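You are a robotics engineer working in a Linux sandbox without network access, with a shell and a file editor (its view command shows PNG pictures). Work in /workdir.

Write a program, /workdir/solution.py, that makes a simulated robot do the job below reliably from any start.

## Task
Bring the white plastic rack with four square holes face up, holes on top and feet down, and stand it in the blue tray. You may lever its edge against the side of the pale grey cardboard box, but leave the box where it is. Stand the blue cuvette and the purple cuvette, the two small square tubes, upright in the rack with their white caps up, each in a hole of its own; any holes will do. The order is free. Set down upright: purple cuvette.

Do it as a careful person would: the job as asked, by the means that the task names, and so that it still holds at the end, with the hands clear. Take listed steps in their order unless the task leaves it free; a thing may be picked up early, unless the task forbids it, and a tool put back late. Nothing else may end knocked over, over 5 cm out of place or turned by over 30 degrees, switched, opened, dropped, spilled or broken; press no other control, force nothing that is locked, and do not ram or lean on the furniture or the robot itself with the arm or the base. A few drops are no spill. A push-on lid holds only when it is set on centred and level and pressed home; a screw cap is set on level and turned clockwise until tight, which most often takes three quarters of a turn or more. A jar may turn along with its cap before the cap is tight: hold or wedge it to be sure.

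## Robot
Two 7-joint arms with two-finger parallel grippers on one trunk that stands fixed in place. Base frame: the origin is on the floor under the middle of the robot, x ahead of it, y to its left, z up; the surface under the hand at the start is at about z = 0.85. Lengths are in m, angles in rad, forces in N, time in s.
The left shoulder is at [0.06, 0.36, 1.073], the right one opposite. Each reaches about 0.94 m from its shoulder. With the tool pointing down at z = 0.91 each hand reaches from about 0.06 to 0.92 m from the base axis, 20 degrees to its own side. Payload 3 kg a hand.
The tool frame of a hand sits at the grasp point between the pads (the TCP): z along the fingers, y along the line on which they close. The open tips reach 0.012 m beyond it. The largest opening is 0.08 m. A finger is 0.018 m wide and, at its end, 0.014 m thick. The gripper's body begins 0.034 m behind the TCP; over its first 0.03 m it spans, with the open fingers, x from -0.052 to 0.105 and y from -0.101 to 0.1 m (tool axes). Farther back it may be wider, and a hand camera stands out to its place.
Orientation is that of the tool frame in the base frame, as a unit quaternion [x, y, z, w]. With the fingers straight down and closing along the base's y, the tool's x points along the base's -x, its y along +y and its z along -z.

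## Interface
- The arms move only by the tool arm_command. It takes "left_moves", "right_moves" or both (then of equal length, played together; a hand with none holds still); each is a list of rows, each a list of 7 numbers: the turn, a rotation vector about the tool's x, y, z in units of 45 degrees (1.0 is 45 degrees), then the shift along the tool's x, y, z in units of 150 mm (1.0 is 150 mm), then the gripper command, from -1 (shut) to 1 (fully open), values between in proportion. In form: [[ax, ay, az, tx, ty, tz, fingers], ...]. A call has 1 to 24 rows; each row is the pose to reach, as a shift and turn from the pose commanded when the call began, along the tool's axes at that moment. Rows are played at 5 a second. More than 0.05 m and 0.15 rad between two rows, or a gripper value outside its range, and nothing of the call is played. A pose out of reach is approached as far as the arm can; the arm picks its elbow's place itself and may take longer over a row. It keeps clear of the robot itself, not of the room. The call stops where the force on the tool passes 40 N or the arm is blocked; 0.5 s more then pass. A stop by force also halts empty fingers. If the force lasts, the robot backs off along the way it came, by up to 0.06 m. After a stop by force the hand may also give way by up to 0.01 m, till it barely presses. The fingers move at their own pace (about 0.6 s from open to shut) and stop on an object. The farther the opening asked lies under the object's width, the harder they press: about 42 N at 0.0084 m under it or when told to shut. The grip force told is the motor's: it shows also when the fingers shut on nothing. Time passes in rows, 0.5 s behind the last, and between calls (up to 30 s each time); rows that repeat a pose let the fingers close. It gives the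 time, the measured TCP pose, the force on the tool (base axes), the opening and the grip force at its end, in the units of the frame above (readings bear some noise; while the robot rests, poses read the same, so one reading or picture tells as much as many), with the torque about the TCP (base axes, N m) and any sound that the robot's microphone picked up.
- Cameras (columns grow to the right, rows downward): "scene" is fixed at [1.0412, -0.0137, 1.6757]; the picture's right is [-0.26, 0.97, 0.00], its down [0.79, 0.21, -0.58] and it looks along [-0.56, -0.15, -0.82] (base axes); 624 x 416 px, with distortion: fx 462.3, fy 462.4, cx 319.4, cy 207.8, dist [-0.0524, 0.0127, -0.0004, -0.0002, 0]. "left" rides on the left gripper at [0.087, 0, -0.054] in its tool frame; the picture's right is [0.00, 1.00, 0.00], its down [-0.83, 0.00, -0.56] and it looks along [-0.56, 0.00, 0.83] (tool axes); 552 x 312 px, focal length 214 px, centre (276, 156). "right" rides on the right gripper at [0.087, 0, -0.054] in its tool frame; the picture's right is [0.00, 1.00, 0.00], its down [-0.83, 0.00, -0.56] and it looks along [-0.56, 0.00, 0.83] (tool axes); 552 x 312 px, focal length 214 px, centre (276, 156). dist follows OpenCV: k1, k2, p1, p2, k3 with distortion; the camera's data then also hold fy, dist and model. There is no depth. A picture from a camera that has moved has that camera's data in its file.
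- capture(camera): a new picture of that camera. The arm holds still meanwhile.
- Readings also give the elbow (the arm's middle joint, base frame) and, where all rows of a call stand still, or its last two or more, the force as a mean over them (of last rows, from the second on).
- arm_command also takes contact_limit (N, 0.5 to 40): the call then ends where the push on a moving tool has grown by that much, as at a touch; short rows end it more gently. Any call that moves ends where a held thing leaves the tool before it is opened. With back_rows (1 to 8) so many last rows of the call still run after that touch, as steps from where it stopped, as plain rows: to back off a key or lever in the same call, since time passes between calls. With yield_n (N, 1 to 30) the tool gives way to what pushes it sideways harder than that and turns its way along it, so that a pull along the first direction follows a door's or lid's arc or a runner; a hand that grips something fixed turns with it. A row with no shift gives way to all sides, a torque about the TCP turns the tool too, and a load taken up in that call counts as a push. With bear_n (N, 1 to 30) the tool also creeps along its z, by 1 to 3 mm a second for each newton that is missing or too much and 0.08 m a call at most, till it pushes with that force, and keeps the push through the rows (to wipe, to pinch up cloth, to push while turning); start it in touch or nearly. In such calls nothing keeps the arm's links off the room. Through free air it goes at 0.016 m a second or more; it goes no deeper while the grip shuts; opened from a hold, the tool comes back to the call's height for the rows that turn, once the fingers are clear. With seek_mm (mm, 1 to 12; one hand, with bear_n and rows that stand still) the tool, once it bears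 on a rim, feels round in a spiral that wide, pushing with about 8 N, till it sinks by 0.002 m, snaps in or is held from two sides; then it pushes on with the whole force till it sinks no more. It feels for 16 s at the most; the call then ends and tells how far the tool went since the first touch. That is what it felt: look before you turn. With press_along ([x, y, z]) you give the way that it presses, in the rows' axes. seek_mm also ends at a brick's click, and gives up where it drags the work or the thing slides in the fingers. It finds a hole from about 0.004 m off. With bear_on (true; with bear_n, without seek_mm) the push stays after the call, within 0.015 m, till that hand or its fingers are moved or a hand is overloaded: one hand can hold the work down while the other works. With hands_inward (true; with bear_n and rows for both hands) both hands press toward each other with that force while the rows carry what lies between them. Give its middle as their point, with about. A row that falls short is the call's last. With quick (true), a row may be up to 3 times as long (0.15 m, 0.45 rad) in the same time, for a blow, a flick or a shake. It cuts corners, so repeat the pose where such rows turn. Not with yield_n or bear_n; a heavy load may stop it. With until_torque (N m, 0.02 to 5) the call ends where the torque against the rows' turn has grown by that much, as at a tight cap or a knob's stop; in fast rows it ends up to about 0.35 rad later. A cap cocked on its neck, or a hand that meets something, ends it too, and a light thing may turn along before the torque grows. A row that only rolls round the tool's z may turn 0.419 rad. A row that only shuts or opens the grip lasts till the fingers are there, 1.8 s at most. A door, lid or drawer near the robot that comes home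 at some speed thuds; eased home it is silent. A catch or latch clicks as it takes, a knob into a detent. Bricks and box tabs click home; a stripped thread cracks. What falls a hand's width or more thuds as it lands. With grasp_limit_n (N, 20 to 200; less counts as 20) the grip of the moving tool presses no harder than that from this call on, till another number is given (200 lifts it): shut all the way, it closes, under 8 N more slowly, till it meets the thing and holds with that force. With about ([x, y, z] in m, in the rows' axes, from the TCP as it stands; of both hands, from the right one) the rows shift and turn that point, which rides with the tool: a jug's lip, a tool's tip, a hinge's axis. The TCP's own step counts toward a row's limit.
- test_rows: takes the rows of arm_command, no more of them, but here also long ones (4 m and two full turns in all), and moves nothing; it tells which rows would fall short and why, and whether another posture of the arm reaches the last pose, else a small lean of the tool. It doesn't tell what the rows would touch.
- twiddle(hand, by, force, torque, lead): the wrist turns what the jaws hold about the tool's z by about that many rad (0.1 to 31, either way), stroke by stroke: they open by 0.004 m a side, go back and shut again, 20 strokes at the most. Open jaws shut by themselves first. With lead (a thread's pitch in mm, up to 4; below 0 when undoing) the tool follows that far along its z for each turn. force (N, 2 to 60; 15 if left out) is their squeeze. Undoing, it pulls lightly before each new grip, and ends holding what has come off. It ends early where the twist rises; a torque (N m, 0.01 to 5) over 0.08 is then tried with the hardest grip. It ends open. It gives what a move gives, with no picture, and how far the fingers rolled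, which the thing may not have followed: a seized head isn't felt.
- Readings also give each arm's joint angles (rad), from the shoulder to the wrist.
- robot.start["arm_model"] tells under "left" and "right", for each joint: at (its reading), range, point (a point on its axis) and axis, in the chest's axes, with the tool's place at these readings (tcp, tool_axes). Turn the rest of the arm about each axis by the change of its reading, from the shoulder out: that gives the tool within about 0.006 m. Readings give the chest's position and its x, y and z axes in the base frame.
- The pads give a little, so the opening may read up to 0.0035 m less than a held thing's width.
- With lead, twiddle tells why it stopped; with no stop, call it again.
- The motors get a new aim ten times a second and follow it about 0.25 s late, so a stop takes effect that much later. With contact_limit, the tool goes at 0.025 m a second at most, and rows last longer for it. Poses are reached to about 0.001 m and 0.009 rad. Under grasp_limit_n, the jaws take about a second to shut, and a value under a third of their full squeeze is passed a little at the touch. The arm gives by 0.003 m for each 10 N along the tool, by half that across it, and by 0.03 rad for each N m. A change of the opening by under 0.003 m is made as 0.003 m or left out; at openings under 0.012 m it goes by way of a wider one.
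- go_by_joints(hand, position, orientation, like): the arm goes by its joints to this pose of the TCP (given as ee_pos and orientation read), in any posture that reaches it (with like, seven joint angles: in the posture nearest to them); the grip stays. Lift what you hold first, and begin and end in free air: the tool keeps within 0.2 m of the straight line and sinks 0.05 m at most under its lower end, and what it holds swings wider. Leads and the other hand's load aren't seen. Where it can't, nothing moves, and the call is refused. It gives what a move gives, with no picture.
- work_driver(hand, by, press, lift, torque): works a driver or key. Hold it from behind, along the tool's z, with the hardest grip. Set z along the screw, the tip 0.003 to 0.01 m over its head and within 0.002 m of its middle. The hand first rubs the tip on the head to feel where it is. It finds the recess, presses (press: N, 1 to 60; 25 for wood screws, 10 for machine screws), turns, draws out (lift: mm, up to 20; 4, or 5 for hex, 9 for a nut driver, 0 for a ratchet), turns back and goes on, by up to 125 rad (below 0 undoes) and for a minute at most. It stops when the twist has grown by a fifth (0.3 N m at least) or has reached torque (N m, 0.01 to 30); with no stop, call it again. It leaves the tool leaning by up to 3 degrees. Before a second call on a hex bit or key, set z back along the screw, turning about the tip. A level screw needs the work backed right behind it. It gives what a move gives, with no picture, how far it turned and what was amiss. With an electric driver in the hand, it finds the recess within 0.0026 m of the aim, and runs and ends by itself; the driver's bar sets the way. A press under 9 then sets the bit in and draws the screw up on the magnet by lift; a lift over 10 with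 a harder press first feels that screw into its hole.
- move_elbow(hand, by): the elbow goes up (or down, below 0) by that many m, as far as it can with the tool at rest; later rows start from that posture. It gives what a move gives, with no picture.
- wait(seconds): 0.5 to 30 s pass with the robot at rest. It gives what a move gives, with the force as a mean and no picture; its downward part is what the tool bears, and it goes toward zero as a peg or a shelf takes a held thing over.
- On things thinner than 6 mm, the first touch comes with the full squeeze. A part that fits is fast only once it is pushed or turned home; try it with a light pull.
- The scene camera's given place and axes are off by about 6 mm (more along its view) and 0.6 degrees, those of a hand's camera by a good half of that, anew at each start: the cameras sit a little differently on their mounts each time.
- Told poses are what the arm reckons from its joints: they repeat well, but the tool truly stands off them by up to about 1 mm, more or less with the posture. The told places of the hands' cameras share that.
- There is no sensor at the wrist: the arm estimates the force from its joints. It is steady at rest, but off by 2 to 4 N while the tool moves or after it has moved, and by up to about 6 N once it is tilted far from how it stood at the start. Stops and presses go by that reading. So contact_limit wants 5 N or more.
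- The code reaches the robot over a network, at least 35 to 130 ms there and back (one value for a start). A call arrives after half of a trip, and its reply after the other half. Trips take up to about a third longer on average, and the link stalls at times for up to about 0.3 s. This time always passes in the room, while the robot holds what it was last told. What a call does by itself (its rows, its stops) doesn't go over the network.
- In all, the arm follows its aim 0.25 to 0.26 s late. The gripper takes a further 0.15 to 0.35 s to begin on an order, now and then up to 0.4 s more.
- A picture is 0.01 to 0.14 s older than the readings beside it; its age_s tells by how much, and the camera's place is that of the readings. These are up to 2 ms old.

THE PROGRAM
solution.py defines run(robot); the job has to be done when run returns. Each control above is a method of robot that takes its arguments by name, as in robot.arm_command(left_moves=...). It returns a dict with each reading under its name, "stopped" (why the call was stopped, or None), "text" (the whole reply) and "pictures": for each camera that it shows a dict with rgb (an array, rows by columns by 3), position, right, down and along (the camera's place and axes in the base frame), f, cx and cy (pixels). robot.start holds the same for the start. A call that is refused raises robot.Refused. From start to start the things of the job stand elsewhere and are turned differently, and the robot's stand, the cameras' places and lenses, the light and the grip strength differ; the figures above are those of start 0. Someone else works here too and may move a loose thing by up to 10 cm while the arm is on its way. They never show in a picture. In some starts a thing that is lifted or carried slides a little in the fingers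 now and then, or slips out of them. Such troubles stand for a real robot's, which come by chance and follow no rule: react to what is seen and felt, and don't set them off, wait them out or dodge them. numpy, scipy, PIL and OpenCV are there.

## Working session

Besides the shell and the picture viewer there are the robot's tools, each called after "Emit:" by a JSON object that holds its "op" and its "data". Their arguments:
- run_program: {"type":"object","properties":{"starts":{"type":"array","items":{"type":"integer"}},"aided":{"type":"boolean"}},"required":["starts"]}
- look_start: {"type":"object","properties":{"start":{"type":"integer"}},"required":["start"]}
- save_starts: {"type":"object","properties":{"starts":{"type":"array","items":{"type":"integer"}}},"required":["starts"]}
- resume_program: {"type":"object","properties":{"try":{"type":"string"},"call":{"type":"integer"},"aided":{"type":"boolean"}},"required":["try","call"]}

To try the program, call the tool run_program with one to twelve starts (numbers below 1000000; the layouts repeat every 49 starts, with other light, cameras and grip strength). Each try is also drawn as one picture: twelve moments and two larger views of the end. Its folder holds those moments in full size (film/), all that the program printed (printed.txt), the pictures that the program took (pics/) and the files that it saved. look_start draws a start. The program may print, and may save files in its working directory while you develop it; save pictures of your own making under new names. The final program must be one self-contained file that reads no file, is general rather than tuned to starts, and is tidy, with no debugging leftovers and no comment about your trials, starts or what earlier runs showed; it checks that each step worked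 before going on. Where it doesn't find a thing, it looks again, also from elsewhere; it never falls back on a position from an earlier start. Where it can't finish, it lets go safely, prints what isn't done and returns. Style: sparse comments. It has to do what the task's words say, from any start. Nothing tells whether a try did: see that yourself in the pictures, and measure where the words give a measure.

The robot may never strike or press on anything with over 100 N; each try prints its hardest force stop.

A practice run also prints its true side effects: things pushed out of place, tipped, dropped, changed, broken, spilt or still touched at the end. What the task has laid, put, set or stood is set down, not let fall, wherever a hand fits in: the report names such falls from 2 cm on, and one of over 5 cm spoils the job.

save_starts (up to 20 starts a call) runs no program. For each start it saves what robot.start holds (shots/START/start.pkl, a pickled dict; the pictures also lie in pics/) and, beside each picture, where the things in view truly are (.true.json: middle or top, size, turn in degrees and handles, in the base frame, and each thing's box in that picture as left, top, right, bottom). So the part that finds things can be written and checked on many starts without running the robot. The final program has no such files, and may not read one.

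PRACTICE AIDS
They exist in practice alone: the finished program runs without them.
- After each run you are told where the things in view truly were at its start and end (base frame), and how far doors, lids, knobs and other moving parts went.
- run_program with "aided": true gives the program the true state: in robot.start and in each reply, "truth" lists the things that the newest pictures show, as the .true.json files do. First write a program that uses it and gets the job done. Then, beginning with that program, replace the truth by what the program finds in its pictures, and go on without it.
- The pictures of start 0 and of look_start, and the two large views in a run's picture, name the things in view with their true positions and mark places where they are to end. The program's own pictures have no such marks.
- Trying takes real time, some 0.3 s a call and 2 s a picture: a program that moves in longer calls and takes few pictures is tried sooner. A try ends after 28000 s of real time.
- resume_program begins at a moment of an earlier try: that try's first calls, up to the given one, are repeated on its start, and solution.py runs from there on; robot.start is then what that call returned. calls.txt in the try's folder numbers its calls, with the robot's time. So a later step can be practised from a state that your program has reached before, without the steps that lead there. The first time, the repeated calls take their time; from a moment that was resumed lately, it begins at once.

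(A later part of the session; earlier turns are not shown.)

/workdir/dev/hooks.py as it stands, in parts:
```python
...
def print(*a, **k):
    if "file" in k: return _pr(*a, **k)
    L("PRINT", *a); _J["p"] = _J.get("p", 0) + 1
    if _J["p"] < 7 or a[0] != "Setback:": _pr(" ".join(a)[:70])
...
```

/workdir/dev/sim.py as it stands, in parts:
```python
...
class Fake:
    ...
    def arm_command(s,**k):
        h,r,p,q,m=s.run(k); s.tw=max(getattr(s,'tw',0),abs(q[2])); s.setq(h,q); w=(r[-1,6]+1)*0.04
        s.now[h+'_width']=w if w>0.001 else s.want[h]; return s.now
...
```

```bash
cd /workdir && sed -n 330,640p parts/g_job.py
```

```text
        """A grasp from which a thing can be brought a step on: the path to it, its pose and opening, or None."""
        T = self.scene.pose[name]
        ways = [(False, False), (False, True), (True, False), (True, True)]
        for lengthwise, loosely in ways if detour else ways[::2] if name == "rack" else ways[:1]:
            tools, openings, merits = self.grasps(hand, name, lengthwise, loosely)
            for kind, targets, liking in self.destinations(hand, name, T, detour) if len(tools) else ():
                if not len(targets):
                    continue
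                grips = inv(tools) @ T
                palms = apply(inv(grips), corners(PALM))
                height = ((palms @ targets[:, 2, :3].T).min(1) + targets[:, 2, 3]).max(1) - TABLE
                first = np.where(height > 0.004, merits + 2 * bonus(height, 0.02) + suits(kind, grips, 1), -np.inf)
                chosen = np.argsort(-first)[:min(np.isfinite(first).sum(), 4000 // len(targets), 80)]
                if not len(chosen):
                    continue
                total, places = self.rate_places(hand, name, kind, grips[chosen], openings[chosen].max(), targets, 1)
                plan = self.best_transfer(hand, name, kind, tools[chosen], openings[chosen], places,
                                          total + merits[chosen, None] + liking)
                if plan:
                    return plan
        return None

    def best_transfer(self, hand, name, kind, grasps, openings, places, merits):
        """Rehearses pairs of grasp and place, the best first, until one is in reach all the way."""
        hands = self.hands
        for _ in range(14):
            i, j = np.unravel_index(np.argmax(merits), merits.shape)
            if not np.isfinite(merits[i, j]):
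                break
            load, place = Load(name, inv(grasps[i]) @ self.scene.pose[name], openings[i]), places[i, j]
            pick = np.array([backed(grasps[i], HOVER / 2), grasps[i], self.lifted(hand, grasps[i], load)])
            alike = near(grasps[i], grasps, 1, rad(8))
            there = hands.route(hand, hands.tool(hand), hands.joints(hand), backed(grasps[i], HOVER), pick,
                                hands.bulk(hand, load.opening), hands.obstacles(hand))
            if not there or not hands.in_reach(hand, np.concatenate([there[0], pick])):
                merits[alike] = -np.inf
            elif hands.route(hand, pick[-1], there[1], shifted(place, LIFT[kind] * Z), down_and_away(place),
                             hands.bulk(hand, load.opening, load), hands.obstacles(hand, [name])):
                return there[0], grasps[i], load.opening
            else:
                merits[alike] -= 2 * near(place, places[alike], 1, rad(20))
                merits[i, j] = -np.inf
        return None

    def lifted(self, hand, tool, load):
        """The tool raised from a grasp, and a little aside if that takes its load off a neighbour."""
        poses = shifted(tool, 0.035 * Z + 0.008 * np.array([0 * X, X, -X, Y, -Y]))
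        room = gaps(poses @ load.grip, SHAPES[load.name].solids, self.hands.obstacles(hand, [load.name]))
        return poses[np.argmax(np.minimum(room, 0.008))]

    def plan_place(self, hand):
        """Where the hand's load goes next: kind, the thing's pose there and the path to a point over it."""
        hands = self.hands
        load, tool = hands.held[hand], hands.tool(hand)
        for kind, targets, liking in self.destinations(hand, load.name, tool @ load.grip, True):
            if not len(targets) or self.to_bench and kind != "bench":
                continue
            (merits,), (places,) = self.rate_places(hand, load.name, kind, load.grip[None], load.opening, targets, 0)
            overs = shifted(places, LIFT[kind] * Z)
            merits += liking - 0.15 * norm(change(tool, overs)[:, 3:]) + 1.5 * near(tool, overs, 0.012, 0.25)
            for _ in range(12):
                j = np.argmax(merits)
                if not np.isfinite(merits[j]):
                    break
                path = hands.way_to(hand, overs[j], down_and_away(places[j]))
                if path is not None:
                    return kind, targets[j], path
                merits -= 2 * near(places[j], places, 1, rad(20))
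                merits[j] = -np.inf
        raise Setback(f"no place for the {load.name} is in reach")

    # ------------------------------------------------------------ acting

    def close_on(self, hand, name, grasp):
        """Moves in along the fingers and shuts them on a thing."""
        hands, opening = self.hands, self.hands.opening[hand]
        hands.trim(hand, backed(grasp, HOVER), 0.0015)
        hands.approach(hand, grasp)
        hands.set_fingers(hand, 0, grasp_limit_n=GRIP_FORCE[name])
        grip = inv(hands.tool(hand)) @ self.scene.pose[name]
        axis = grip[:3, np.argmax(np.abs(grip[1, :3]))]
        R, middle = swing(axis * np.sign(axis[1]), Y) @ grip[:3, :3], gripped(name, grip)[:3]
        grip = frame(R, apply(grip, middle[None])[0] * (1, 0, 1) - R @ middle)
        if not -PAD_GIVE * GRIP_FORCE[name] < hands.width(hand) - thickness(name, grip) < 0.0008:
            hands.set_fingers(hand, opening)
            raise Setback(f"the fingers did not close squarely on the {name}")
        del self.scene.pose[name]
        hands.held[hand] = Load(name, grip, opening)
        hands.shunned.append(grasp)
        self.to_bench = False

    def fetch(self, hand, name, detour):
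        """Picks a thing up, if it can be brought on from there; whether it did."""
        hands = self.hands
        for _ in range(4):
            plan = self.plan_pick(hand, name, detour)
            if not plan:
                break
            path, self.aim, hands.opening[hand] = plan
            planned = self.scene.pose[name]
            hands.go(hand, path)
            self.look(hand, name)
            grasp = self.scene.pose[name] @ inv(planned) @ self.aim
            merit = hands.rate(hand, shifted(grasp, 0.001 * Z)[None], hands.opening[hand], hands.obstacles(hand), 0)
            if near(planned, self.scene.pose[name], 0.005, 0.1) and np.isfinite(merit[0]):
                self.close_on(hand, name, grasp)
                hands.slide(hand, self.lifted(hand, hands.tool(hand), hands.held[hand]), 0.008)
                self.picture(hand)
                return True
        return False

    def deliver(self, hand):
        """Takes the hand's load over its next place, looks again until both agree, and leaves it there."""
        hands, pose = self.hands, self.scene.pose
        for _ in range(6):
            kind, target, path = self.plan_place(hand)
            self.aim = shifted(path[-1], -LIFT[kind] * Z)
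            hands.go(hand, path)
            if kind == "air":
                return self.hand_over()
            base = {"tray": "tray", "hole": "rack"}.get(kind)
            before = pose[base] if base else None
            self.look(hand, base)
            if base:
                target = pose[base] @ inv(before) @ target
            if near(self.aim, target @ inv(hands.held[hand].grip), 0.007, 0.07):
                return self.insert(hand, target) if kind == "hole" else self.set_down(hand, target)
        raise Setback(f"the {hands.held[hand].name} does not come to rest over its place")

    def lower(self, hand, place, beyond):
        """Sinks to a pose and beyond it until the load touches; how far above the pose it ended."""
        hands, goal = self.hands, shifted(place, -beyond * Z)
        touched = hands.slide(hand, goal, 0.0012, contact_limit=6)
        if not touched and not near(hands.tool(hand), goal, beyond + 0.002, 0.05):
            raise Setback("the hand falls short of its goal")
        return hands.tool(hand)[2, 3] - place[2, 3]

    def let_go(self, hand, T):
        hands = self.hands
        load = hands.held.pop(hand)
        self.put(load.name, T)
        wide, eased = min(load.opening + 0.02, OPEN), shifted(hands.tool(hand), 0.0015 * Z)
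        roomy = np.isfinite(hands.rate(hand, eased[None], wide, hands.obstacles(hand), 0)[0])
        hands.set_fingers(hand, hands.width(hand) + 0.004)
        hands.slide(hand, eased)
        hands.set_fingers(hand, wide if roomy else load.opening)
        hands.slide(hand, backed(hands.tool(hand), HOVER), 0.012)

    def set_down(self, hand, target):
        hands, name = self.hands, self.hands.held[hand].name
        leeway = 0.019 if name in TUBES else 0.005
        for _ in range(4):
            place = target @ inv(hands.held[hand].grip)
            hands.approach(hand, shifted(place, (leeway + 0.004) * Z))
            self.picture(hand)
            if near(place, target @ inv(hands.held[hand].grip), 0.003, 0.035):
                if self.lower(hand, place, min(leeway, 0.011)) > leeway:
                    break
                self.let_go(hand, target)
                return self.look(hand, name)
        raise Setback(f"the {name} does not come down on its place")

    def insert(self, hand, target):
        """Lines the cuvette up with its hole by sight, just over the rack, and sinks it in by feel."""
        hands, pose, name = self.hands, self.scene.pose, self.hands.held[hand].name
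        in_rack, depth = inv(pose["rack"]) @ target, RACK_TOP - HOLE_FLOOR
        for aside in ((0, 0), (0, 0), (1, 0), (-1, 0), (0, 1), (0, -1)):
            for attempt in range(4):
                place = pose["rack"] @ in_rack @ inv(hands.held[hand].grip)
                place = shifted(place, 0.0015 * place[:3, :2] @ aside * (1, 1, 0))
                over = shifted(place, (depth + 0.005) * Z)
                if not near(self.aim, place, 0.015, 0.2):
                    raise Setback(f"the {name} is no longer over its hole")
                if attempt and near(hands.tool(hand), over, 0.0012, 0.025):
                    break
                hands.approach(hand, over)
                self.look(hand, "rack")
            hands.trim(hand, over, 0.0004)
            if self.lower(hand, place, 0.004) < 0.006:
                self.let_go(hand, pose["rack"] @ in_rack)
                self.focus = pose["rack"][:3, 3]
                return
            hands.slide(hand, over, 0.004)
        self.to_bench = True
        raise Setback(f"the {name} does not go into its hole")

    def hand_over(self):
        """The left hand takes the rack from the right one, from the side of the holes."""
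        hands, pose = self.hands, self.scene.pose
        try:
            for _ in range(3):
                self.picture("right")
                planned = pose["rack"] = hands.tool("right") @ hands.held["right"].grip
                plan = self.plan_pick("left", "rack")
                if not plan:
                    break
                path, grasp, hands.opening["left"] = plan
                hands.go("left", path)
                self.picture("right")
                if near(planned, hands.tool("right") @ hands.held["right"].grip, 0.004, 0.08):
                    self.close_on("left", "rack", grasp)
                    break
        finally:
            pose.pop("rack", None)
        if "left" not in hands.held:
            raise Setback("the left hand cannot take the rack")
        hands.set_fingers("right", hands.held.pop("right").opening)
        hands.slide("right", backed(hands.tool("right"), HOVER), 0.012)
        hands.park("right")
        self.picture("left")

    def pick_up_next(self):
        """Picks up the rack, or a cuvette that stands, or one that lies; a detour only if nothing else helps."""
        hands, pose = self.hands, self.scene.pose
        names = [name for name in self.undone() if name in pose]
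        if "rack" in names and self.seated():
            names = self.seated()
        names.sort(key=lambda name: (name != "rack", pose[name][2, 0] < 0.9, -pose[name][1, 3]))
        if not names:
            raise Setback("not found: " + ", ".join(self.missing()))
        hands.park("left")
        if abs(hands.joints("right")[2]) > TWISTED:
            hands.park("right", afresh=True)
        if any(self.fetch("right", name, False) for name in names):
            return
        for hand, detour in (("right", False), ("right", True), ("left", False), ("left", True)):
            hands.park("right", afresh=True)
            if any(self.fetch(hand, name, detour) for name in names):
                self.patience -= detour
                return
        raise Setback("nothing can be grasped", pose[names[0]][:3, 3])

    def withdraw(self):
        """After a setback, takes empty fingers back the way they came and lifts the hands off the things."""
        hands = self.hands
        for hand in PARKED:
            tool = hands.tool(hand)
            if hand not in hands.held and not near(tool, PARKED[hand], 0.02, 0.05):
                hands.slide(hand, backed(tool, 0.04), 0.01)
            hands.rise(hand, min(hands.tool(hand)[2, 3] + 0.04, TABLE + 0.11))

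    def give_up(self):
        """Puts what is held down on the bench, at worst right where it is, and takes the hands away."""
        hands, self.to_bench = self.hands, True
        for planned in (True, True, False, False):
            try:
                for hand in list(hands.held):
                    if planned:
                        self.withdraw()
                        self.deliver(hand)
                    else:
                        hands.slide(hand, shifted(hands.tool(hand), -0.4 * Z), 0.004, contact_limit=8)
                        self.let_go(hand, hands.tool(hand) @ hands.held[hand].grip)
                for hand in PARKED:
                    hands.park(hand)
                return
            except Setback as setback:
                print("Setback:", setback.reason)

    def work(self):
        """Surveys, picks up and delivers until the pictures show the job done; whether they did."""
        hands, sure, shaken = self.hands, False, False
        while self.patience > 0:
            self.patience -= 0.2
            try:
                if shaken:
                    shaken = False
                    self.withdraw()
                if not sure or self.focus is not None:
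                    shown, sure, self.focus = self.survey(), True, None
                    if not self.undone() and shown >= {"rack", *TUBES}:
                        hands.park("right")
                        return True
                elif hands.held:
                    self.deliver(next(iter(hands.held)))
                elif self.undone():
                    self.pick_up_next()
                else:
                    raise Setback("the cuvettes have not been seen in the rack", self.scene.pose["rack"][:3, 3])
            except Setback as setback:
                print("Setback:", setback.reason)
                if not isinstance(setback, Slip):
                    self.patience -= 1
                    hands.shunned += [] if self.aim is None else [self.aim]
                self.focus = self.aim[:3, 3] if setback.where is None and self.aim is not None else setback.where
                self.aim, sure, shaken = None, False, True
        return False


def run(robot):
    job, done = Job(robot), False
    try:
        done = job.work()
    except (ArithmeticError, LookupError, ValueError) as error:
        print("Fault:", repr(error))
    if done:
        print("Done: the rack stands in the tray with both cuvettes in it.")
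    else:
        job.give_up()
        print("Not done:", ", ".join(job.undone()) or "the last check")
```

```bash
cd /workdir && cat > solution.py <<'EOF'
def run(robot):
    print(robot.start["text"])
EOF
```

```text
(no output)
```

Emit:
{"op": "resume_program", "data": {"try": "031_start185", "call": 44}}

```text
start 185: the program ran to its end; ended at 69 s after 0 calls; force stops 0; side effects: cuvette rack is still touched; picture: runs/032_start185/film.png
truly, at the start (base frame, m): cuvette rack middle [0.724, -0.312, 0.86], turned 127.0 degrees; coupon tray top [0.668, -0.06, 0.854], turned 80.0 degrees; blue cuvette middle [0.56, -0.124, 0.856], turned 180.0 degrees; purple cuvette middle [0.58, -0.244, 0.856], turned 180.0 degrees; prism spectrometer telescope middle [0.781, 0.29, 1.041], turned to 0.0 degrees (shut 0.0, open 70.0); blue specimen tray middle [0.668, -0.06, 0.858], turned 80.0 degrees
truly, at the end (base frame, m): cuvette rack middle [0.539, -0.197, 1.02], turned -100.0 degrees; coupon tray top [0.668, -0.06, 0.854], turned 80.0 degrees; blue cuvette middle [0.56, -0.124, 0.856], turned 180.0 degrees; purple cuvette middle [0.493, -0.223, 0.856], turned 168.0 degrees; blue specimen tray middle [0.668, -0.06, 0.858], turned 80.0 degrees; box of spare lamps middle [0.851, -0.2, 0.91], turned -90.0 degrees
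truly, parts that move: prism spectrometer telescope turns from 0 (shut) to 70 (open) degrees: 0 at the start, 0 to 0 on the way, 0 at the end
t: 68.7
left_ee_pos: [0.5413, -0.1895, 1.0199]
left_orientation: [0.567, 0.432, -0.56, 0.422]
left_ft_force: [0.1, -3.4, 1.8]
left_ft_torque: [0.29, -0.11, -0.07]
left_width: 0.0318
left_finger_force: 38.9
left_joint angles: [1.187, 0.728, -0.717, 1.754, 2.112, 1.614, -2.248]
left_elbow: [0.2061, 0.142, 1.2668]
right_ee_pos: [0.4869, -0.2537, 1.0925]
right_orientation: [0.133, 0.695, 0.695, 0.128]
right_ft_force: [1.6, -4.9, -3.7]
right_ft_torque: [0.39, -0.05, 0.18]
right_width: 0.0256
right_finger_force: 0.0
right_joint angles: [-0.19, -0.269, -0.026, 2.707, 1.684, 1.466, -0.867]
right_elbow: [0.055, -0.3609, 1.4001]
right joints allow a turn about the tool's z of: [2.793, -2.618]
chest position: [-0.0, 0.0, 1.073]
chest axes: [[1.0, 0.0, 0.0], [0.0, 1.0, 0.0], [0.0, 0.0, 1.0]]
```

Emit:
{"op": "resume_program", "data": {"try": "031_start185", "call": 118}}

```text
start 185: the program ran to its end; ended at 185 s after 0 calls; force stops 0; side effects: none; picture: runs/033_start185/film.png
truly, at the start (base frame, m): cuvette rack middle [0.724, -0.312, 0.86], turned 127.0 degrees; coupon tray top [0.668, -0.06, 0.854], turned 80.0 degrees; blue cuvette middle [0.56, -0.124, 0.856], turned 180.0 degrees; purple cuvette middle [0.58, -0.244, 0.856], turned 180.0 degrees; prism spectrometer telescope middle [0.781, 0.29, 1.041], turned to 0.0 degrees (shut 0.0, open 70.0); blue specimen tray middle [0.668, -0.06, 0.858], turned 80.0 degrees
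truly, at the end (base frame, m): cuvette rack middle [0.657, -0.062, 0.864], turned -103.0 degrees; coupon tray top [0.668, -0.06, 0.854], turned 80.0 degrees; blue cuvette middle [0.56, -0.124, 0.856], turned 180.0 degrees; purple cuvette middle [0.494, -0.224, 0.856], turned 163.0 degrees; blue specimen tray middle [0.668, -0.06, 0.858], turned 80.0 degrees; box of spare lamps middle [0.851, -0.2, 0.91], turned -90.0 degrees; prism spectrometer telescope middle [0.781, 0.29, 1.041], turned to 0.0 degrees (shut 0.0, open 70.0); spectrometer cover middle [0.906, 0.297, 0.997], its own corners [[1.105, 0.551, 0.906], [0.716, 0.385, 0.854], [0.617, 0.114, 0.85], [1.2, 0.215, 0.85]], 42% lying open; prism spectrometer middle [1.018, 0.305, 0.99], turned 180.0 degrees
truly, parts that move: prism spectrometer telescope turns from 0 (shut) to 70 (open) degrees: 0 at the start, 0 to 0 on the way, 0 at the end
every row is in reach
```

```bash
cd /workdir && cat > solution.py <<'EOF'
def run(robot):
    r = robot.wait(seconds=0.5)
    print("\n".join(l for l in r["text"].splitlines() if "joint" not in l and "chest" not in l and "elbow" not in l))
EOF
grep -rn "stops so far" runs/*/printed.txt runs/*/log.txt 2>/dev/null | cut -c1-220 | head -5
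```

```text
runs/008_start2/log.txt:157: 275.8 c215    arm_command right {} z0.9554 w0.0124 24.6 [0.9, 0.0, 4.0] ['stops so far: 1, the hardest at 49 N', 'stopped in row 1 (right hand): the force on the tool passed its limit at 49 N
runs/008_start2/log.txt:158: 276.8 c216    arm_command right {} z0.9549 w0.0124 24.5 [0.6, 1.8, 30.2] ['stops so far: 1, the hardest at 49 N']
runs/008_start2/log.txt:159: 277.6 c217    arm_command right {} z0.9553 w0.0124 23.9 [1.1, 0.5, 4.6] ['stops so far: 2, the hardest at 53 N', 'stopped in row 1 (right hand): the force on the tool passed its limit at 53 N
runs/008_start2/log.txt:162: 278.5 c219    arm_command right {} z0.9548 w0.0124 23.6 [3.6, 2.9, 30.2] ['stops so far: 2, the hardest at 53 N']
runs/008_start2/log.txt:163: 279.4 c220    arm_command right {} z0.9553 w0.0124 24.3 [0.5, 0.2, 4.1] ['stops so far: 3, the hardest at 55 N', 'stopped in row 1 (right hand): the force on the tool passed its limit at 55 N
```

Emit:
{"op": "resume_program", "data": {"try": "031_start185", "call": 118}}

```text
start 185: the program ran to its end; ended at 186 s after 1 calls; force stops 0; side effects: none; picture: runs/034_start185/film.png
truly, at the start (base frame, m): cuvette rack middle [0.724, -0.312, 0.86], turned 127.0 degrees; coupon tray top [0.668, -0.06, 0.854], turned 80.0 degrees; blue cuvette middle [0.56, -0.124, 0.856], turned 180.0 degrees; purple cuvette middle [0.58, -0.244, 0.856], turned 180.0 degrees; prism spectrometer telescope middle [0.781, 0.29, 1.041], turned to 0.0 degrees (shut 0.0, open 70.0); blue specimen tray middle [0.668, -0.06, 0.858], turned 80.0 degrees
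truly, at the end (base frame, m): cuvette rack middle [0.657, -0.062, 0.864], turned -103.0 degrees; coupon tray top [0.668, -0.06, 0.854], turned 80.0 degrees; blue cuvette middle [0.56, -0.124, 0.856], turned 180.0 degrees; purple cuvette middle [0.494, -0.224, 0.856], turned 163.0 degrees; blue specimen tray middle [0.668, -0.06, 0.858], turned 80.0 degrees; box of spare lamps middle [0.851, -0.2, 0.91], turned -90.0 degrees; prism spectrometer telescope middle [0.781, 0.29, 1.041], turned to 0.0 degrees (shut 0.0, open 70.0); spectrometer cover middle [0.906, 0.297, 0.997], its own corners [[1.105, 0.551, 0.906], [0.716, 0.385, 0.854], [0.617, 0.114, 0.85], [1.2, 0.215, 0.85]], 42% lying open; prism spectrometer middle [1.018, 0.305, 0.99], turned 180.0 degrees
truly, parts that move: prism spectrometer telescope turns from 0 (shut) to 70 (open) degrees: 0 at the start, 0 to 0 on the way, 0 at the end
t: 185.7
left_ee_pos: [0.3502, 0.4492, 1.301]
left_orientation: [0.002, 1.0, 0.0, -0.002]
left_ft_force: [0.9, -0.8, 1.5]
left_mean force: [0.92, -0.84, 1.43]
left_ft_torque: [0.22, 0.07, -0.17]
left_width: 0.0698
left_finger_force: 0.0
right_ee_pos: [0.6606, -0.0086, 0.943]
right_orientation: [-0.643, 0.765, 0.011, 0.005]
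right_ft_force: [-0.7, -0.1, 1.7]
right_mean force: [-0.6, -0.16, 1.64]
right_ft_torque: [-0.04, -0.1, -0.08]
right_width: 0.051
right_finger_force: 0.2
```

Emit:
{"op": "resume_program", "data": {"try": "031_start185", "call": 184}}

```text
start 185: the program ran to its end; ended at 290 s after 1 calls; force stops 0; side effects: none; picture: runs/035_start185/film.png
truly, at the start (base frame, m): cuvette rack middle [0.724, -0.312, 0.86], turned 127.0 degrees; coupon tray top [0.668, -0.06, 0.854], turned 80.0 degrees; blue cuvette middle [0.56, -0.124, 0.856], turned 180.0 degrees; purple cuvette middle [0.58, -0.244, 0.856], turned 180.0 degrees; prism spectrometer telescope middle [0.781, 0.29, 1.041], turned to 0.0 degrees (shut 0.0, open 70.0); blue specimen tray middle [0.668, -0.06, 0.858], turned 80.0 degrees
truly, at the end (base frame, m): cuvette rack middle [0.657, -0.062, 0.864], turned -103.0 degrees; coupon tray top [0.668, -0.06, 0.854], turned 80.0 degrees; blue cuvette middle [0.574, -0.106, 0.866], turned -10.0 degrees; purple cuvette middle [0.494, -0.224, 0.856], turned 163.0 degrees; blue specimen tray middle [0.668, -0.06, 0.858], turned 80.0 degrees; box of spare lamps middle [0.852, -0.2, 0.91], turned -90.0 degrees
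truly, parts that move: prism spectrometer telescope turns from 0 (shut) to 70 (open) degrees: 0 at the start, 0 to 0 on the way, 0 at the end; corner counter second cupboard door turns from 0 (shut) to 105 (open) degrees: 0 at the start, 0 to 0 on the way, 0 at the end
t: 290.0
left_ee_pos: [0.3503, 0.4493, 1.301]
left_orientation: [0.002, 1.0, 0.0, -0.002]
left_ft_force: [1.3, 0.8, 0.4]
left_mean force: [1.27, 0.86, 0.44]
left_ft_torque: [0.0, 0.19, -0.04]
left_width: 0.0698
left_finger_force: 0.0
right_ee_pos: [0.6224, -0.1889, 0.9195]
right_orientation: [0.956, -0.289, 0.049, -0.01]
right_ft_force: [-0.9, -1.0, 1.4]
right_mean force: [-0.88, -1.04, 1.35]
right_ft_torque: [-0.03, -0.15, 0.0]
right_width: 0.0
right_finger_force: 25.0
```

```bash
cd /workdir && cat > solution.py <<'EOF'
def run(robot):
    print(robot.start["text"])
    r = robot.arm_command(right_moves=[[0, 0, 0, 0, 0, 0, robot.start["right_width"] / 0.04 - 1]])
    print("\n".join(l for l in r["text"].splitlines() if "joint" not in l and "chest" not in l and "elbow" not in l))
EOF
ls runs/031_start185/pics runs/031_start185/film
```

```text
runs/031_start185/film:
00_0s.png
01_25s.png
02_46s.png
03_67s.png
04_86s.png
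05_108s.png
06_143s.png
07_172s.png
08_207s.png
09_246s.png
10_292s.png
11_329s.png

runs/031_start185/pics:
000_left.json
000_left.png
000_right.json
000_right.png
000_scene.json
000_scene.png
007_right.json
007_right.png
010_right.json
010_right.png
015_right.json
015_right.png
018_right.json
018_right.png
022_right.json
022_right.png
026_right.json
026_right.png
029_right.json
029_right.png
035_right.json
035_right.png
040_right.json
040_right.png
045_right.json
045_right.png
057_left.json
057_left.png
064_left.json
064_left.png
069_left.json
069_left.png
076_left.json
076_left.png
085_right.json
085_right.png
088_right.json
088_right.png
096_right.json
096_right.png
104_right.json
104_right.png
108_right.json
108_right.png
115_right.json
115_right.png
119_right.json
119_right.png
126_right.json
126_right.png
129_right.json
129_right.png
131_right.json
131_right.png
143_right.json
143_right.png
146_right.json
146_right.png
150_right.json
150_right.png
160_right.json
160_right.png
166_right.json
166_right.png
169_right.json
169_right.png
172_right.json
172_right.png
181_right.json
181_right.png
186_right.json
186_right.png
193_right.json
193_right.png
197_right.json
197_right.png
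204_right.json
204_right.png
208_right.json
208_right.png
216_right.json
216_right.png
219_right.json
219_right.png
223_right.json
223_right.png
234_right.json
234_right.png
237_right.json
237_right.png
240_right.json
240_right.png
```

Emit:
{"op": "resume_program", "data": {"try": "031_start185", "call": 131}}

```text
start 185: the program ran to its end; ended at 206 s after 1 calls; force stops 0; side effects: none; picture: runs/036_start185/film.png
truly, at the start (base frame, m): cuvette rack middle [0.724, -0.312, 0.86], turned 127.0 degrees; coupon tray top [0.668, -0.06, 0.854], turned 80.0 degrees; blue cuvette middle [0.56, -0.124, 0.856], turned 180.0 degrees; purple cuvette middle [0.58, -0.244, 0.856], turned 180.0 degrees; prism spectrometer telescope middle [0.781, 0.29, 1.041], turned to 0.0 degrees (shut 0.0, open 70.0); blue specimen tray middle [0.668, -0.06, 0.858], turned 80.0 degrees
truly, at the end (base frame, m): cuvette rack middle [0.657, -0.062, 0.864], turned -103.0 degrees; coupon tray top [0.668, -0.06, 0.854], turned 80.0 degrees; blue cuvette middle [0.56, -0.124, 0.856], turned 180.0 degrees; purple cuvette middle [0.494, -0.224, 0.856], turned 163.0 degrees; cream dust cover middle [0.172, -0.684, 0.919], its own corners [[0.414, -0.49, 0.845], [-0.073, -0.497, 0.839], [-0.038, -0.911, 0.868], [0.379, -0.897, 0.85]], 54% lying open
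truly, parts that move: prism spectrometer telescope turns from 0 (shut) to 70 (open) degrees: 0 at the start, 0 to 0 on the way, 0 at the end
t: 205.1
left_ee_pos: [0.3502, 0.4492, 1.3011]
left_orientation: [0.002, 1.0, 0.0, -0.002]
left_ft_force: [1.8, 1.4, 0.5]
left_ft_torque: [-0.18, 0.04, -0.15]
left_width: 0.0698
left_finger_force: 0.0
left_joint angles: [0.764, -0.956, -0.518, 2.098, -0.442, 1.902, 0.293]
left_elbow: [-0.0679, 0.54, 1.3138]
right_ee_pos: [0.3797, -0.4601, 1.2206]
right_orientation: [0.002, 1.0, 0.0, -0.001]
right_ft_force: [-0.8, -1.1, 2.1]
right_ft_torque: [0.19, 0.01, 0.04]
right_width: 0.08
right_finger_force: 0.0
right_joint angles: [-0.29, -0.7, -0.009, 2.33, -0.005, 1.513, -0.293]
right_elbow: [-0.075, -0.3199, 1.3681]
chest position: [-0.0, -0.0001, 1.073]
chest axes: [[1.0, 0.0, 0.0], [0.0, 1.0, 0.0], [0.0, 0.0, 1.0]]
t: 205.9
left_ee_pos: [0.3502, 0.4493, 1.301]
left_orientation: [0.002, 1.0, 0.0, -0.002]
left_ft_force: [1.8, 1.5, 0.5]
left_mean force: [1.83, 1.46, 0.47]
left_ft_torque: [-0.19, 0.04, -0.14]
left_width: 0.0698
left_finger_force: 0.0
right_ee_pos: [0.3798, -0.4601, 1.2205]
right_orientation: [0.002, 1.0, 0.0, -0.002]
right_ft_force: [-0.9, -0.9, 2.1]
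right_mean force: [-0.83, -1.05, 2.13]
right_ft_torque: [0.16, 0.01, 0.05]
right_width: 0.08
right_finger_force: 0.2
```

View /workdir/runs/031_start185/film.png

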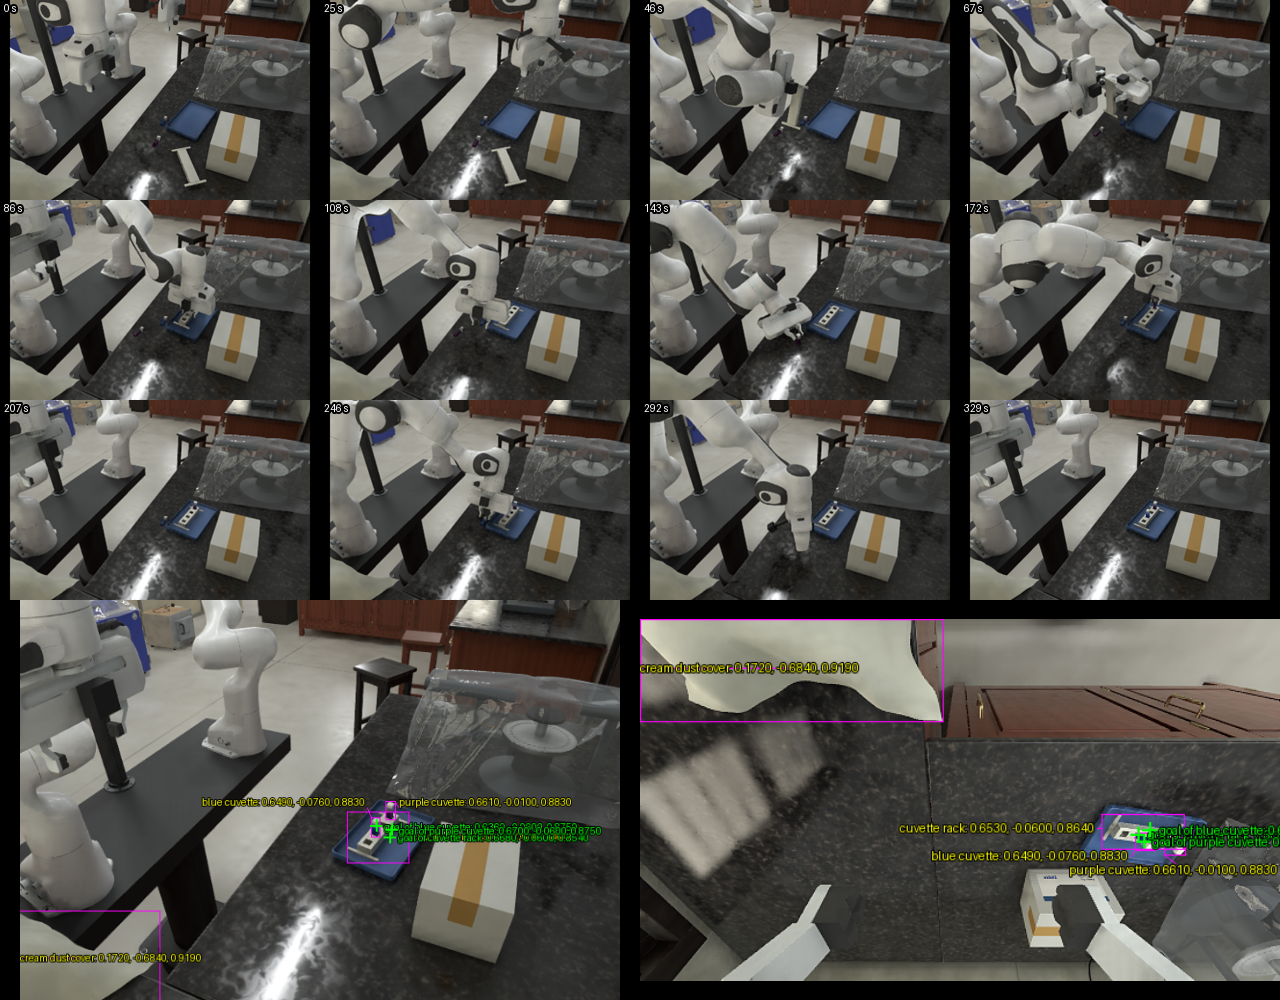

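```bash
cd /workdir && cp dev/final_v2.py solution.py && grep -l "stops so far" runs/*/log.txt; for r in runs/*_start107 runs/*_start110; do echo == $r; grep -n -B8 -A4 "passed its limit" $r/log.txt | cut -c1-330; done; cat parts/b_shapes.py
```

```text
runs/008_start2/log.txt
runs/009_start38/log.txt
runs/010_start11/log.txt
runs/010_start2/log.txt
runs/016_start34/log.txt
runs/021_start0/log.txt
runs/021_start34/log.txt
runs/025_start107/log.txt
runs/026_start110/log.txt
== runs/025_start107
67- 198.2 c134    arm_command right {'contact_limit': 9} z0.9207 e1.34 w0.0123 19.9 [-0.1, 0.7, -0.1] []
68- 199.6 c135 in_hand purple (-17.6 0.4 16.3|x 0.94 -0.00 -0.33 z -0.33 0.00 -0.94) d[-0.1  0.3  0. ] r[-0.  -0.1 -0.1] q0.77/89 
69- 199.6 c136    arm_command right {'contact_limit': 6} z0.8966 e1.33 w0.0123 19.7 [-0.5, 2.2, 0.5] ["stopped in row 24 (right hand): the force on the tool changed by as much as was asked; the commanded pose now lies on the row's line, as far along as the tool got"]
70- 205.3 c136 lower -1.4 
71- 211.4 c141 refit purple d[-0.3 -0.2  0.1] r[0.  0.  0.5] q0.88/52 
72- 211.4 c142 plan_pick right purple at (489.3 -310.2 876.1|x 0.00 -0.00 1.00 z -0.01 1.00 0.00) tool (489.3 -310.2 885.1|x 1.00 0.01 -0.00 z -0.00 0.00 -1.00) grip (0.0 -0.0 9.0|x -0.00 0.00 -1.00 z -0.00 -1.00 -0.00) open 0.031 
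73- 217.1 c145 refit purple d[-0.6 -0.6  0.1] r[ 0.  -0.   0.5] q0.85/52 
74- 218.1 c147    arm_command right {'contact_limit': 9} z0.8845 e1.39 w0.0304 0.0 [-0.8, 0.2, -0.7] []
75: 222.8 c150    arm_command right {'grasp_limit_n': 28} z0.8852 e1.39 w0.0119 19.9 [-0.1, -0.8, -1.3] ['stops so far: 1, the hardest at 40 N', 'stopped in row 1 (right hand): the force on the tool passed its limit at 40 N (the readings are from after the stop); the commanded pose is now the measured one']
76- 224.0 c151    arm_command right {'grasp_limit_n': 28} z0.8857 e1.39 w0.0119 19.8 [-0.1, -0.3, -0.9] ['stops so far: 1, the hardest at 40 N']
77- 225.8 c152    arm_command right {} z0.9206 e1.39 w0.0119 20.1 [1.3, -1.7, -1.6] ['stops so far: 1, the hardest at 40 N']
78- 227.5 c153 in_hand purple (-0.3 0.3 9.9|x 0.00 -0.00 -1.00 z 0.00 -1.00 0.00) d[-0.1  0.3  0.4] r[-0.3  0.   0. ] q0.88/88 
79- 227.5 c154 plan_place right hole (472.7 -46.1 881.4|x 0.00 0.02 1.00 z 0.20 0.98 -0.02) tool (473.0 -45.7 951.2|x 0.98 -0.20 0.00 z 0.00 -0.02 -1.00) top 0.951 
== runs/026_start110
33-  86.8 c064    arm_command right {'contact_limit': 6} z0.8967 e1.26 w0.0122 25.2 [-3.1, 0.5, 1.3] ["stopped in row 23 (right hand): the force on the tool changed by as much as was asked; the commanded pose now lies on the row's line, as far along as the tool got"]
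34-  92.2 c064 lower -0.6 
35-  97.8 c069 refit blue d[ 0.4 -0.2  0.1] r[-0.   0.1  2.8] q0.82/57 
36- 105.0 c074    move_elbow right {} z1.2200 e1.28 w0.0502 0.0 [-0.4, 0.8, 0.8] []
37- 106.3 c075    go_by_joints right {} z1.2203 e1.37 w0.0502 0.1 [-0.5, -0.3, -0.5] []
38- 111.3 c076 plan_pick right blue at (571.6 -190.2 876.1|x 0.00 0.00 1.00 z -0.89 0.46 0.00) tool (571.6 -190.2 885.1|x -0.46 -0.89 0.00 z -0.00 -0.00 -1.00) grip (-0.0 0.0 9.0|x -0.00 -0.00 -1.00 z 0.00 1.00 -0.00) open 0.031 
39- 115.0 c078 refit blue d[-0.3 -0.3  0. ] r[-0.  -0.  -1.6] q0.94/52 
40- 116.0 c080    arm_command right {'contact_limit': 9} z0.8854 e1.36 w0.0304 0.2 [1.2, -0.2, 1.1] []
41: 120.3 c083    arm_command right {'grasp_limit_n': 28} z0.8846 e1.36 w0.0120 25.4 [0.7, -0.6, 0.7] ['stops so far: 1, the hardest at 40 N', 'stopped in row 1 (right hand): the force on the tool passed its limit at 40 N (the readings are from after the stop); the commanded pose is now the measured one']
42- 121.5 c084    arm_command right {'grasp_limit_n': 28} z0.8846 e1.36 w0.0120 25.3 [1.1, 0.2, 1.6] ['stops so far: 1, the hardest at 40 N']
43- 123.3 c085    arm_command right {} z0.9194 e1.37 w0.0120 24.9 [-0.4, -0.9, 0.4] ['stops so far: 1, the hardest at 40 N']
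44- 124.8 c086 in_hand blue (-0.3 0.1 8.3|x -0.01 -0.00 -1.00 z -0.00 1.00 -0.00) d[-0.1  0.1 -0.2] r[-0.1  0.8  0. ] q0.92/88 
45- 124.8 c087 plan_place right hole (523.8 -34.9 882.9|x 0.00 0.00 1.00 z -0.98 -0.21 0.00) tool (524.0 -35.3 951.2|x 0.21 -0.98 -0.01 z -0.00 0.01 -1.00) top 0.951 
== runs/027_start110


# ---------------------------------------------------------------- the things

WHITE, TRAY_BLUE, BLUE, PURPLE, CAP, TAPE, PALE, DARK = range(8)
HOLES = (-0.051, -0.017, 0.017, 0.051)
HOLE_FLOOR = -0.007
RACK_TOP = 0.010
TRAY_FLOOR = TABLE + 0.004
TUBE_END = 0.026
TUBE_SIDE = 0.0064
TUBES = ("purple", "blue")
CAP_BLOCK = block((19, 25.7), 6.3, 6.3)
CAP_UP = rot(-np.pi / 2 * Y)
SEATS = frame(CAP_UP, [(x, 0, HOLE_FLOOR + TUBE_END) for x in HOLES])


def edge(middle, along, half, face_a, face_b, out, tone, step, least=2):
    """Sample points of an edge that shows while just one of its two faces is turned to the eye."""
    count = max(least, round(2 * half / step))
    at = (np.arange(count) + 0.5) / count * 2 - 1
    return [np.concatenate([middle + along * half * s, along, face_a, face_b, out, [tone]]) for s in at]


def outline(solid, tone, step, trim, skip=0 * X, least=2):
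    samples = []
    for i in range(3):
        for a, b in itertools.product((-1, 1), repeat=2):
            A, B = a * np.eye(3)[(i + 1) % 3], b * np.eye(3)[(i + 2) % 3]
            if solid[3 + i] > 0.003 and max(A @ skip, B @ skip) < 0.5:
                samples += edge(solid[:3] + (A + B) * solid[3:], np.eye(3)[i], solid[3 + i] - trim,
                                A, B, A + B, tone, step, 2 if i == 0 else least)
    return samples


class Shape:
    """Solids hide and collide, samples trace the edges; probes (point in mm, tone) serve the first search,
    which puts the first probe at the given levels over the bench."""

    def __init__(self, solids, samples, probes, levels, grid, rolls, noise, convex=True):
        self.solids = np.array(solids)
        samples = np.array(samples)
        self.point, self.along, self.face_a, self.face_b, self.out = np.split(samples[:, :15], 5, 1)
        self.tone = samples[:, 15].astype(int)
        self.probes = [(np.array(p) / 1000, tone) for p, tone in probes]
        self.levels, self.grid, self.rolls, self.noise = levels, grid, rolls, noise
        self.inner = ~self.face_b.any(1)
        self.exposed = self.inner | convex
        self.corners = corners(self.solids)
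        self.size = norm(self.corners).max()


def rack_shape():
    solids = [block(68.5, 16, 10)] + [block((s * 68.3, s * 75.8), 36, (-10, -5.3)) for s in (-1, 1)]
    samples = [s for solid in solids for s in outline(solid, WHITE, 0.006, 0.002)]
    for x in HOLES:
        for side in (X, -X, Y, -Y):
            samples += edge(x * X + RACK_TOP * Z + side * 0.00785, np.cross(Z, side), 0.006,
                            Z, 0 * Z, -side, WHITE, 0.004)
    probes = [((x, 0, 0), PALE) for x in (-64, -34, 0, 34, 64)]
    probes += [((x, y, 0), DARK) for x in (-40, 20) for y in (-34, 34)]
    return Shape(solids, samples, probes, (0.010, 0.022), 0.007, 16, 1.0, convex=False)


def tube_shape(tone):
    samples = outline(block((-25.7, 7.3), 5.75, 5.75), tone, 0.003, 0.001, skip=X, least=5)
    samples += outline(CAP_BLOCK, CAP, 0.003, 0.001, skip=-X, least=5)
    for side in (Y, -Y, Z, -Z):
        across = np.cross(X, side)
        samples += edge(0.0073 * X + 0.0058 * side, across, 0.005, side, 0 * Z, X, tone, 0.002)
        samples += edge(0.019 * X + 0.0063 * side, across, 0.005, side, 0 * Z, -X, CAP, 0.003)
    probes = [((0, 0, 0), tone), ((22, 0, 0), PALE), ((-10, 0, 0), tone), ((-20, 0, 0), tone), ((15, 0, 0), PALE)]
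    return Shape([block(26, 6.4, 6.4)], samples, probes, (0.007, 0.012, 0.019, 0.027, 0.036), 0.003, 4, 1.2)


def tray_shape():
    solids = [block(110, 70, (-8, -4))]
    solids += [block((s * 106, s * 110), 70, 8) for s in (-1, 1)]
    solids += [block(110, (s * 66, s * 70), 8) for s in (-1, 1)]
    samples = []
    for side, reach, half in ((X, 0.11, 0.056), (-X, 0.11, 0.056), (Y, 0.07, 0.096), (-Y, 0.07, 0.096)):
        for end, height in ((Z, 0.0075), (-Z, -0.0052)):
            samples += edge(side * reach + height * Z, np.cross(Z, side), half, end, side, side + end, TRAY_BLUE, 0.006)
    probes = [((x, y, 0), TRAY_BLUE) for x in (-90, -50, 0, 50, 90) for y in (-50, 0, 50)]
    return Shape(solids, samples, probes, (0.008,), 0.008, 0, 2.5)


def box_shape():
    solid = block(90, 69.8, 60)
    probes = [((x, 0, 60), TAPE) for x in (0, -80, -40, 40, 80)]
    probes += [((x, y, 60), PALE) for x in (-80, 80) for y in (-60, 60)]
    return Shape([solid], outline(solid, WHITE, 0.008, 0.004), probes, (0.120,), 0.008, 0, 1.0)


SHAPES = {"box": box_shape(), "tray": tray_shape(), "rack": rack_shape(),
          "purple": tube_shape(PURPLE), "blue": tube_shape(BLUE)}


def finger_blocks(width):
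    gap = width * 500
    return np.array([b for s in (-1, 1) for b in (
        block(9, (s * gap, s * (gap + 14.5)), (-5, 12)),
        block(10.5, (s * (gap + 7), s * (gap + 21)), (-14, -5)),
        block(11, (s * (gap + 7), s * (gap + 27)), (-36, -14)))])


PALM = np.array([
    block(24, 104, (-60, -34)), block(32, 104, (-105, -60)), block(48, 104, (-165, -105)),
    block((-53, -30), 16, (-80, -44)), block((30, 85), 8, (-100, -65)),
    block((72, 95), 14, (-80, -47)), block((90, 107), 14, (-80, -60))])
PAD = 0.005 * Z
CAMERA = np.array([0.087, 0, -0.054])


def gripped(name, grip):
    """The block of a thing that lies between the pads."""
    return min(SHAPES[name].solids, key=lambda solid: distances(PAD[None], [(grip, solid[None])])[0])


def thickness(name, grip):
    return 2 * np.abs(grip[1, :3]) @ gripped(name, grip)[3:]grep: runs/027_start110/log.txt: No such file or directory
```

```bash
cd /workdir && python3 -c "
from PIL import Image
ims=[Image.open('runs/031_start185/pics/%s_right.png'%n) for n in ('115','119','126')]
W=Image.new('RGB',(3*600,660))
for i,im in enumerate(ims):
    W.paste(im.crop((201,110,351,275)).resize((600,660),Image.LANCZOS),(600*i,0))
W.save('dev/tmp_185.png')
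"; cat runs/031_start185/pics/119_right.json; echo; cat runs/031_start185/pics/126_right.json; cat dev/mv.py; cat dev/build.sh; ls dev
```

```text
{"position": [0.5472, -0.3254, 0.9932], "right": [-0.8698, 0.4934, 0.005], "down": [0.4095, 0.7161, 0.5651], "along": [0.2752, 0.4936, -0.8249], "f": 214.0, "cx": 276.0, "cy": 156.0, "age_s": 0.043}
{"position": [0.5511, -0.3256, 0.9741], "right": [-0.8827, 0.47, -0.0067], "down": [0.3863, 0.7334, 0.5594], "along": [0.2678, 0.4911, -0.8289], "f": 214.0, "cx": 276.0, "cy": 156.0, "age_s": 0.053}import pickle,sys,numpy as np,glob
from scipy.spatial.transform import Rotation as Ro
np.set_printoptions(precision=2,suppress=True,linewidth=200)
d=glob.glob('runs/%s*'%sys.argv[1])[0]; a,b=int(sys.argv[2]),int(sys.argv[3])
for n,k,kw,o,short in pickle.load(open(d+'/moves.pkl','rb')):
    if a<=n<=b:
        h='left' if 'left_moves' in kw or kw.get('hand')=='left' else 'right'
        R=Ro.from_quat(o[h+'_orientation']).as_matrix()
        print(n,k[:5],h[0],len(kw.get(h+'_moves',[])),np.array(o[h+'_ee_pos']),'x',R[:,0],'z',R[:,2],'q',np.array(o[h+'_joint angles']),'e',np.array(o[h+'_elbow']),'SHORT'*short,(o['stopped'] or '')[:30])
cd /workdir; if [ "$1" = final ]; then cat parts/*.py > solution.py; else cat parts/*.py dev/hooks.py > solution.py; fi; python3 -m py_compile solution.py
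bak5
bak6
build.sh
col.py
crop.py
ctl.py
ctl2.py
ctl3.py
cut.sh
dims.py
dims2.py
drops.py
drops2.py
ed.py
ends.py
final_v1.py
final_v2.py
flip.py
g.py
handset.py
hooks.py
lg.sh
lib.py
lst.py
m2.py
mont.py
mv.py
parts_v1
probe.py
probe2.py
probe3.py
probe4.py
see_hand.py
show.py
sim.py
t_arm.py
t_col.py
t_end.py
t_hand.py
t_hand2.py
t_hand3.py
t_p6.py
t_seek.py
t_tray.py
th.sh
tmp_185.png
```

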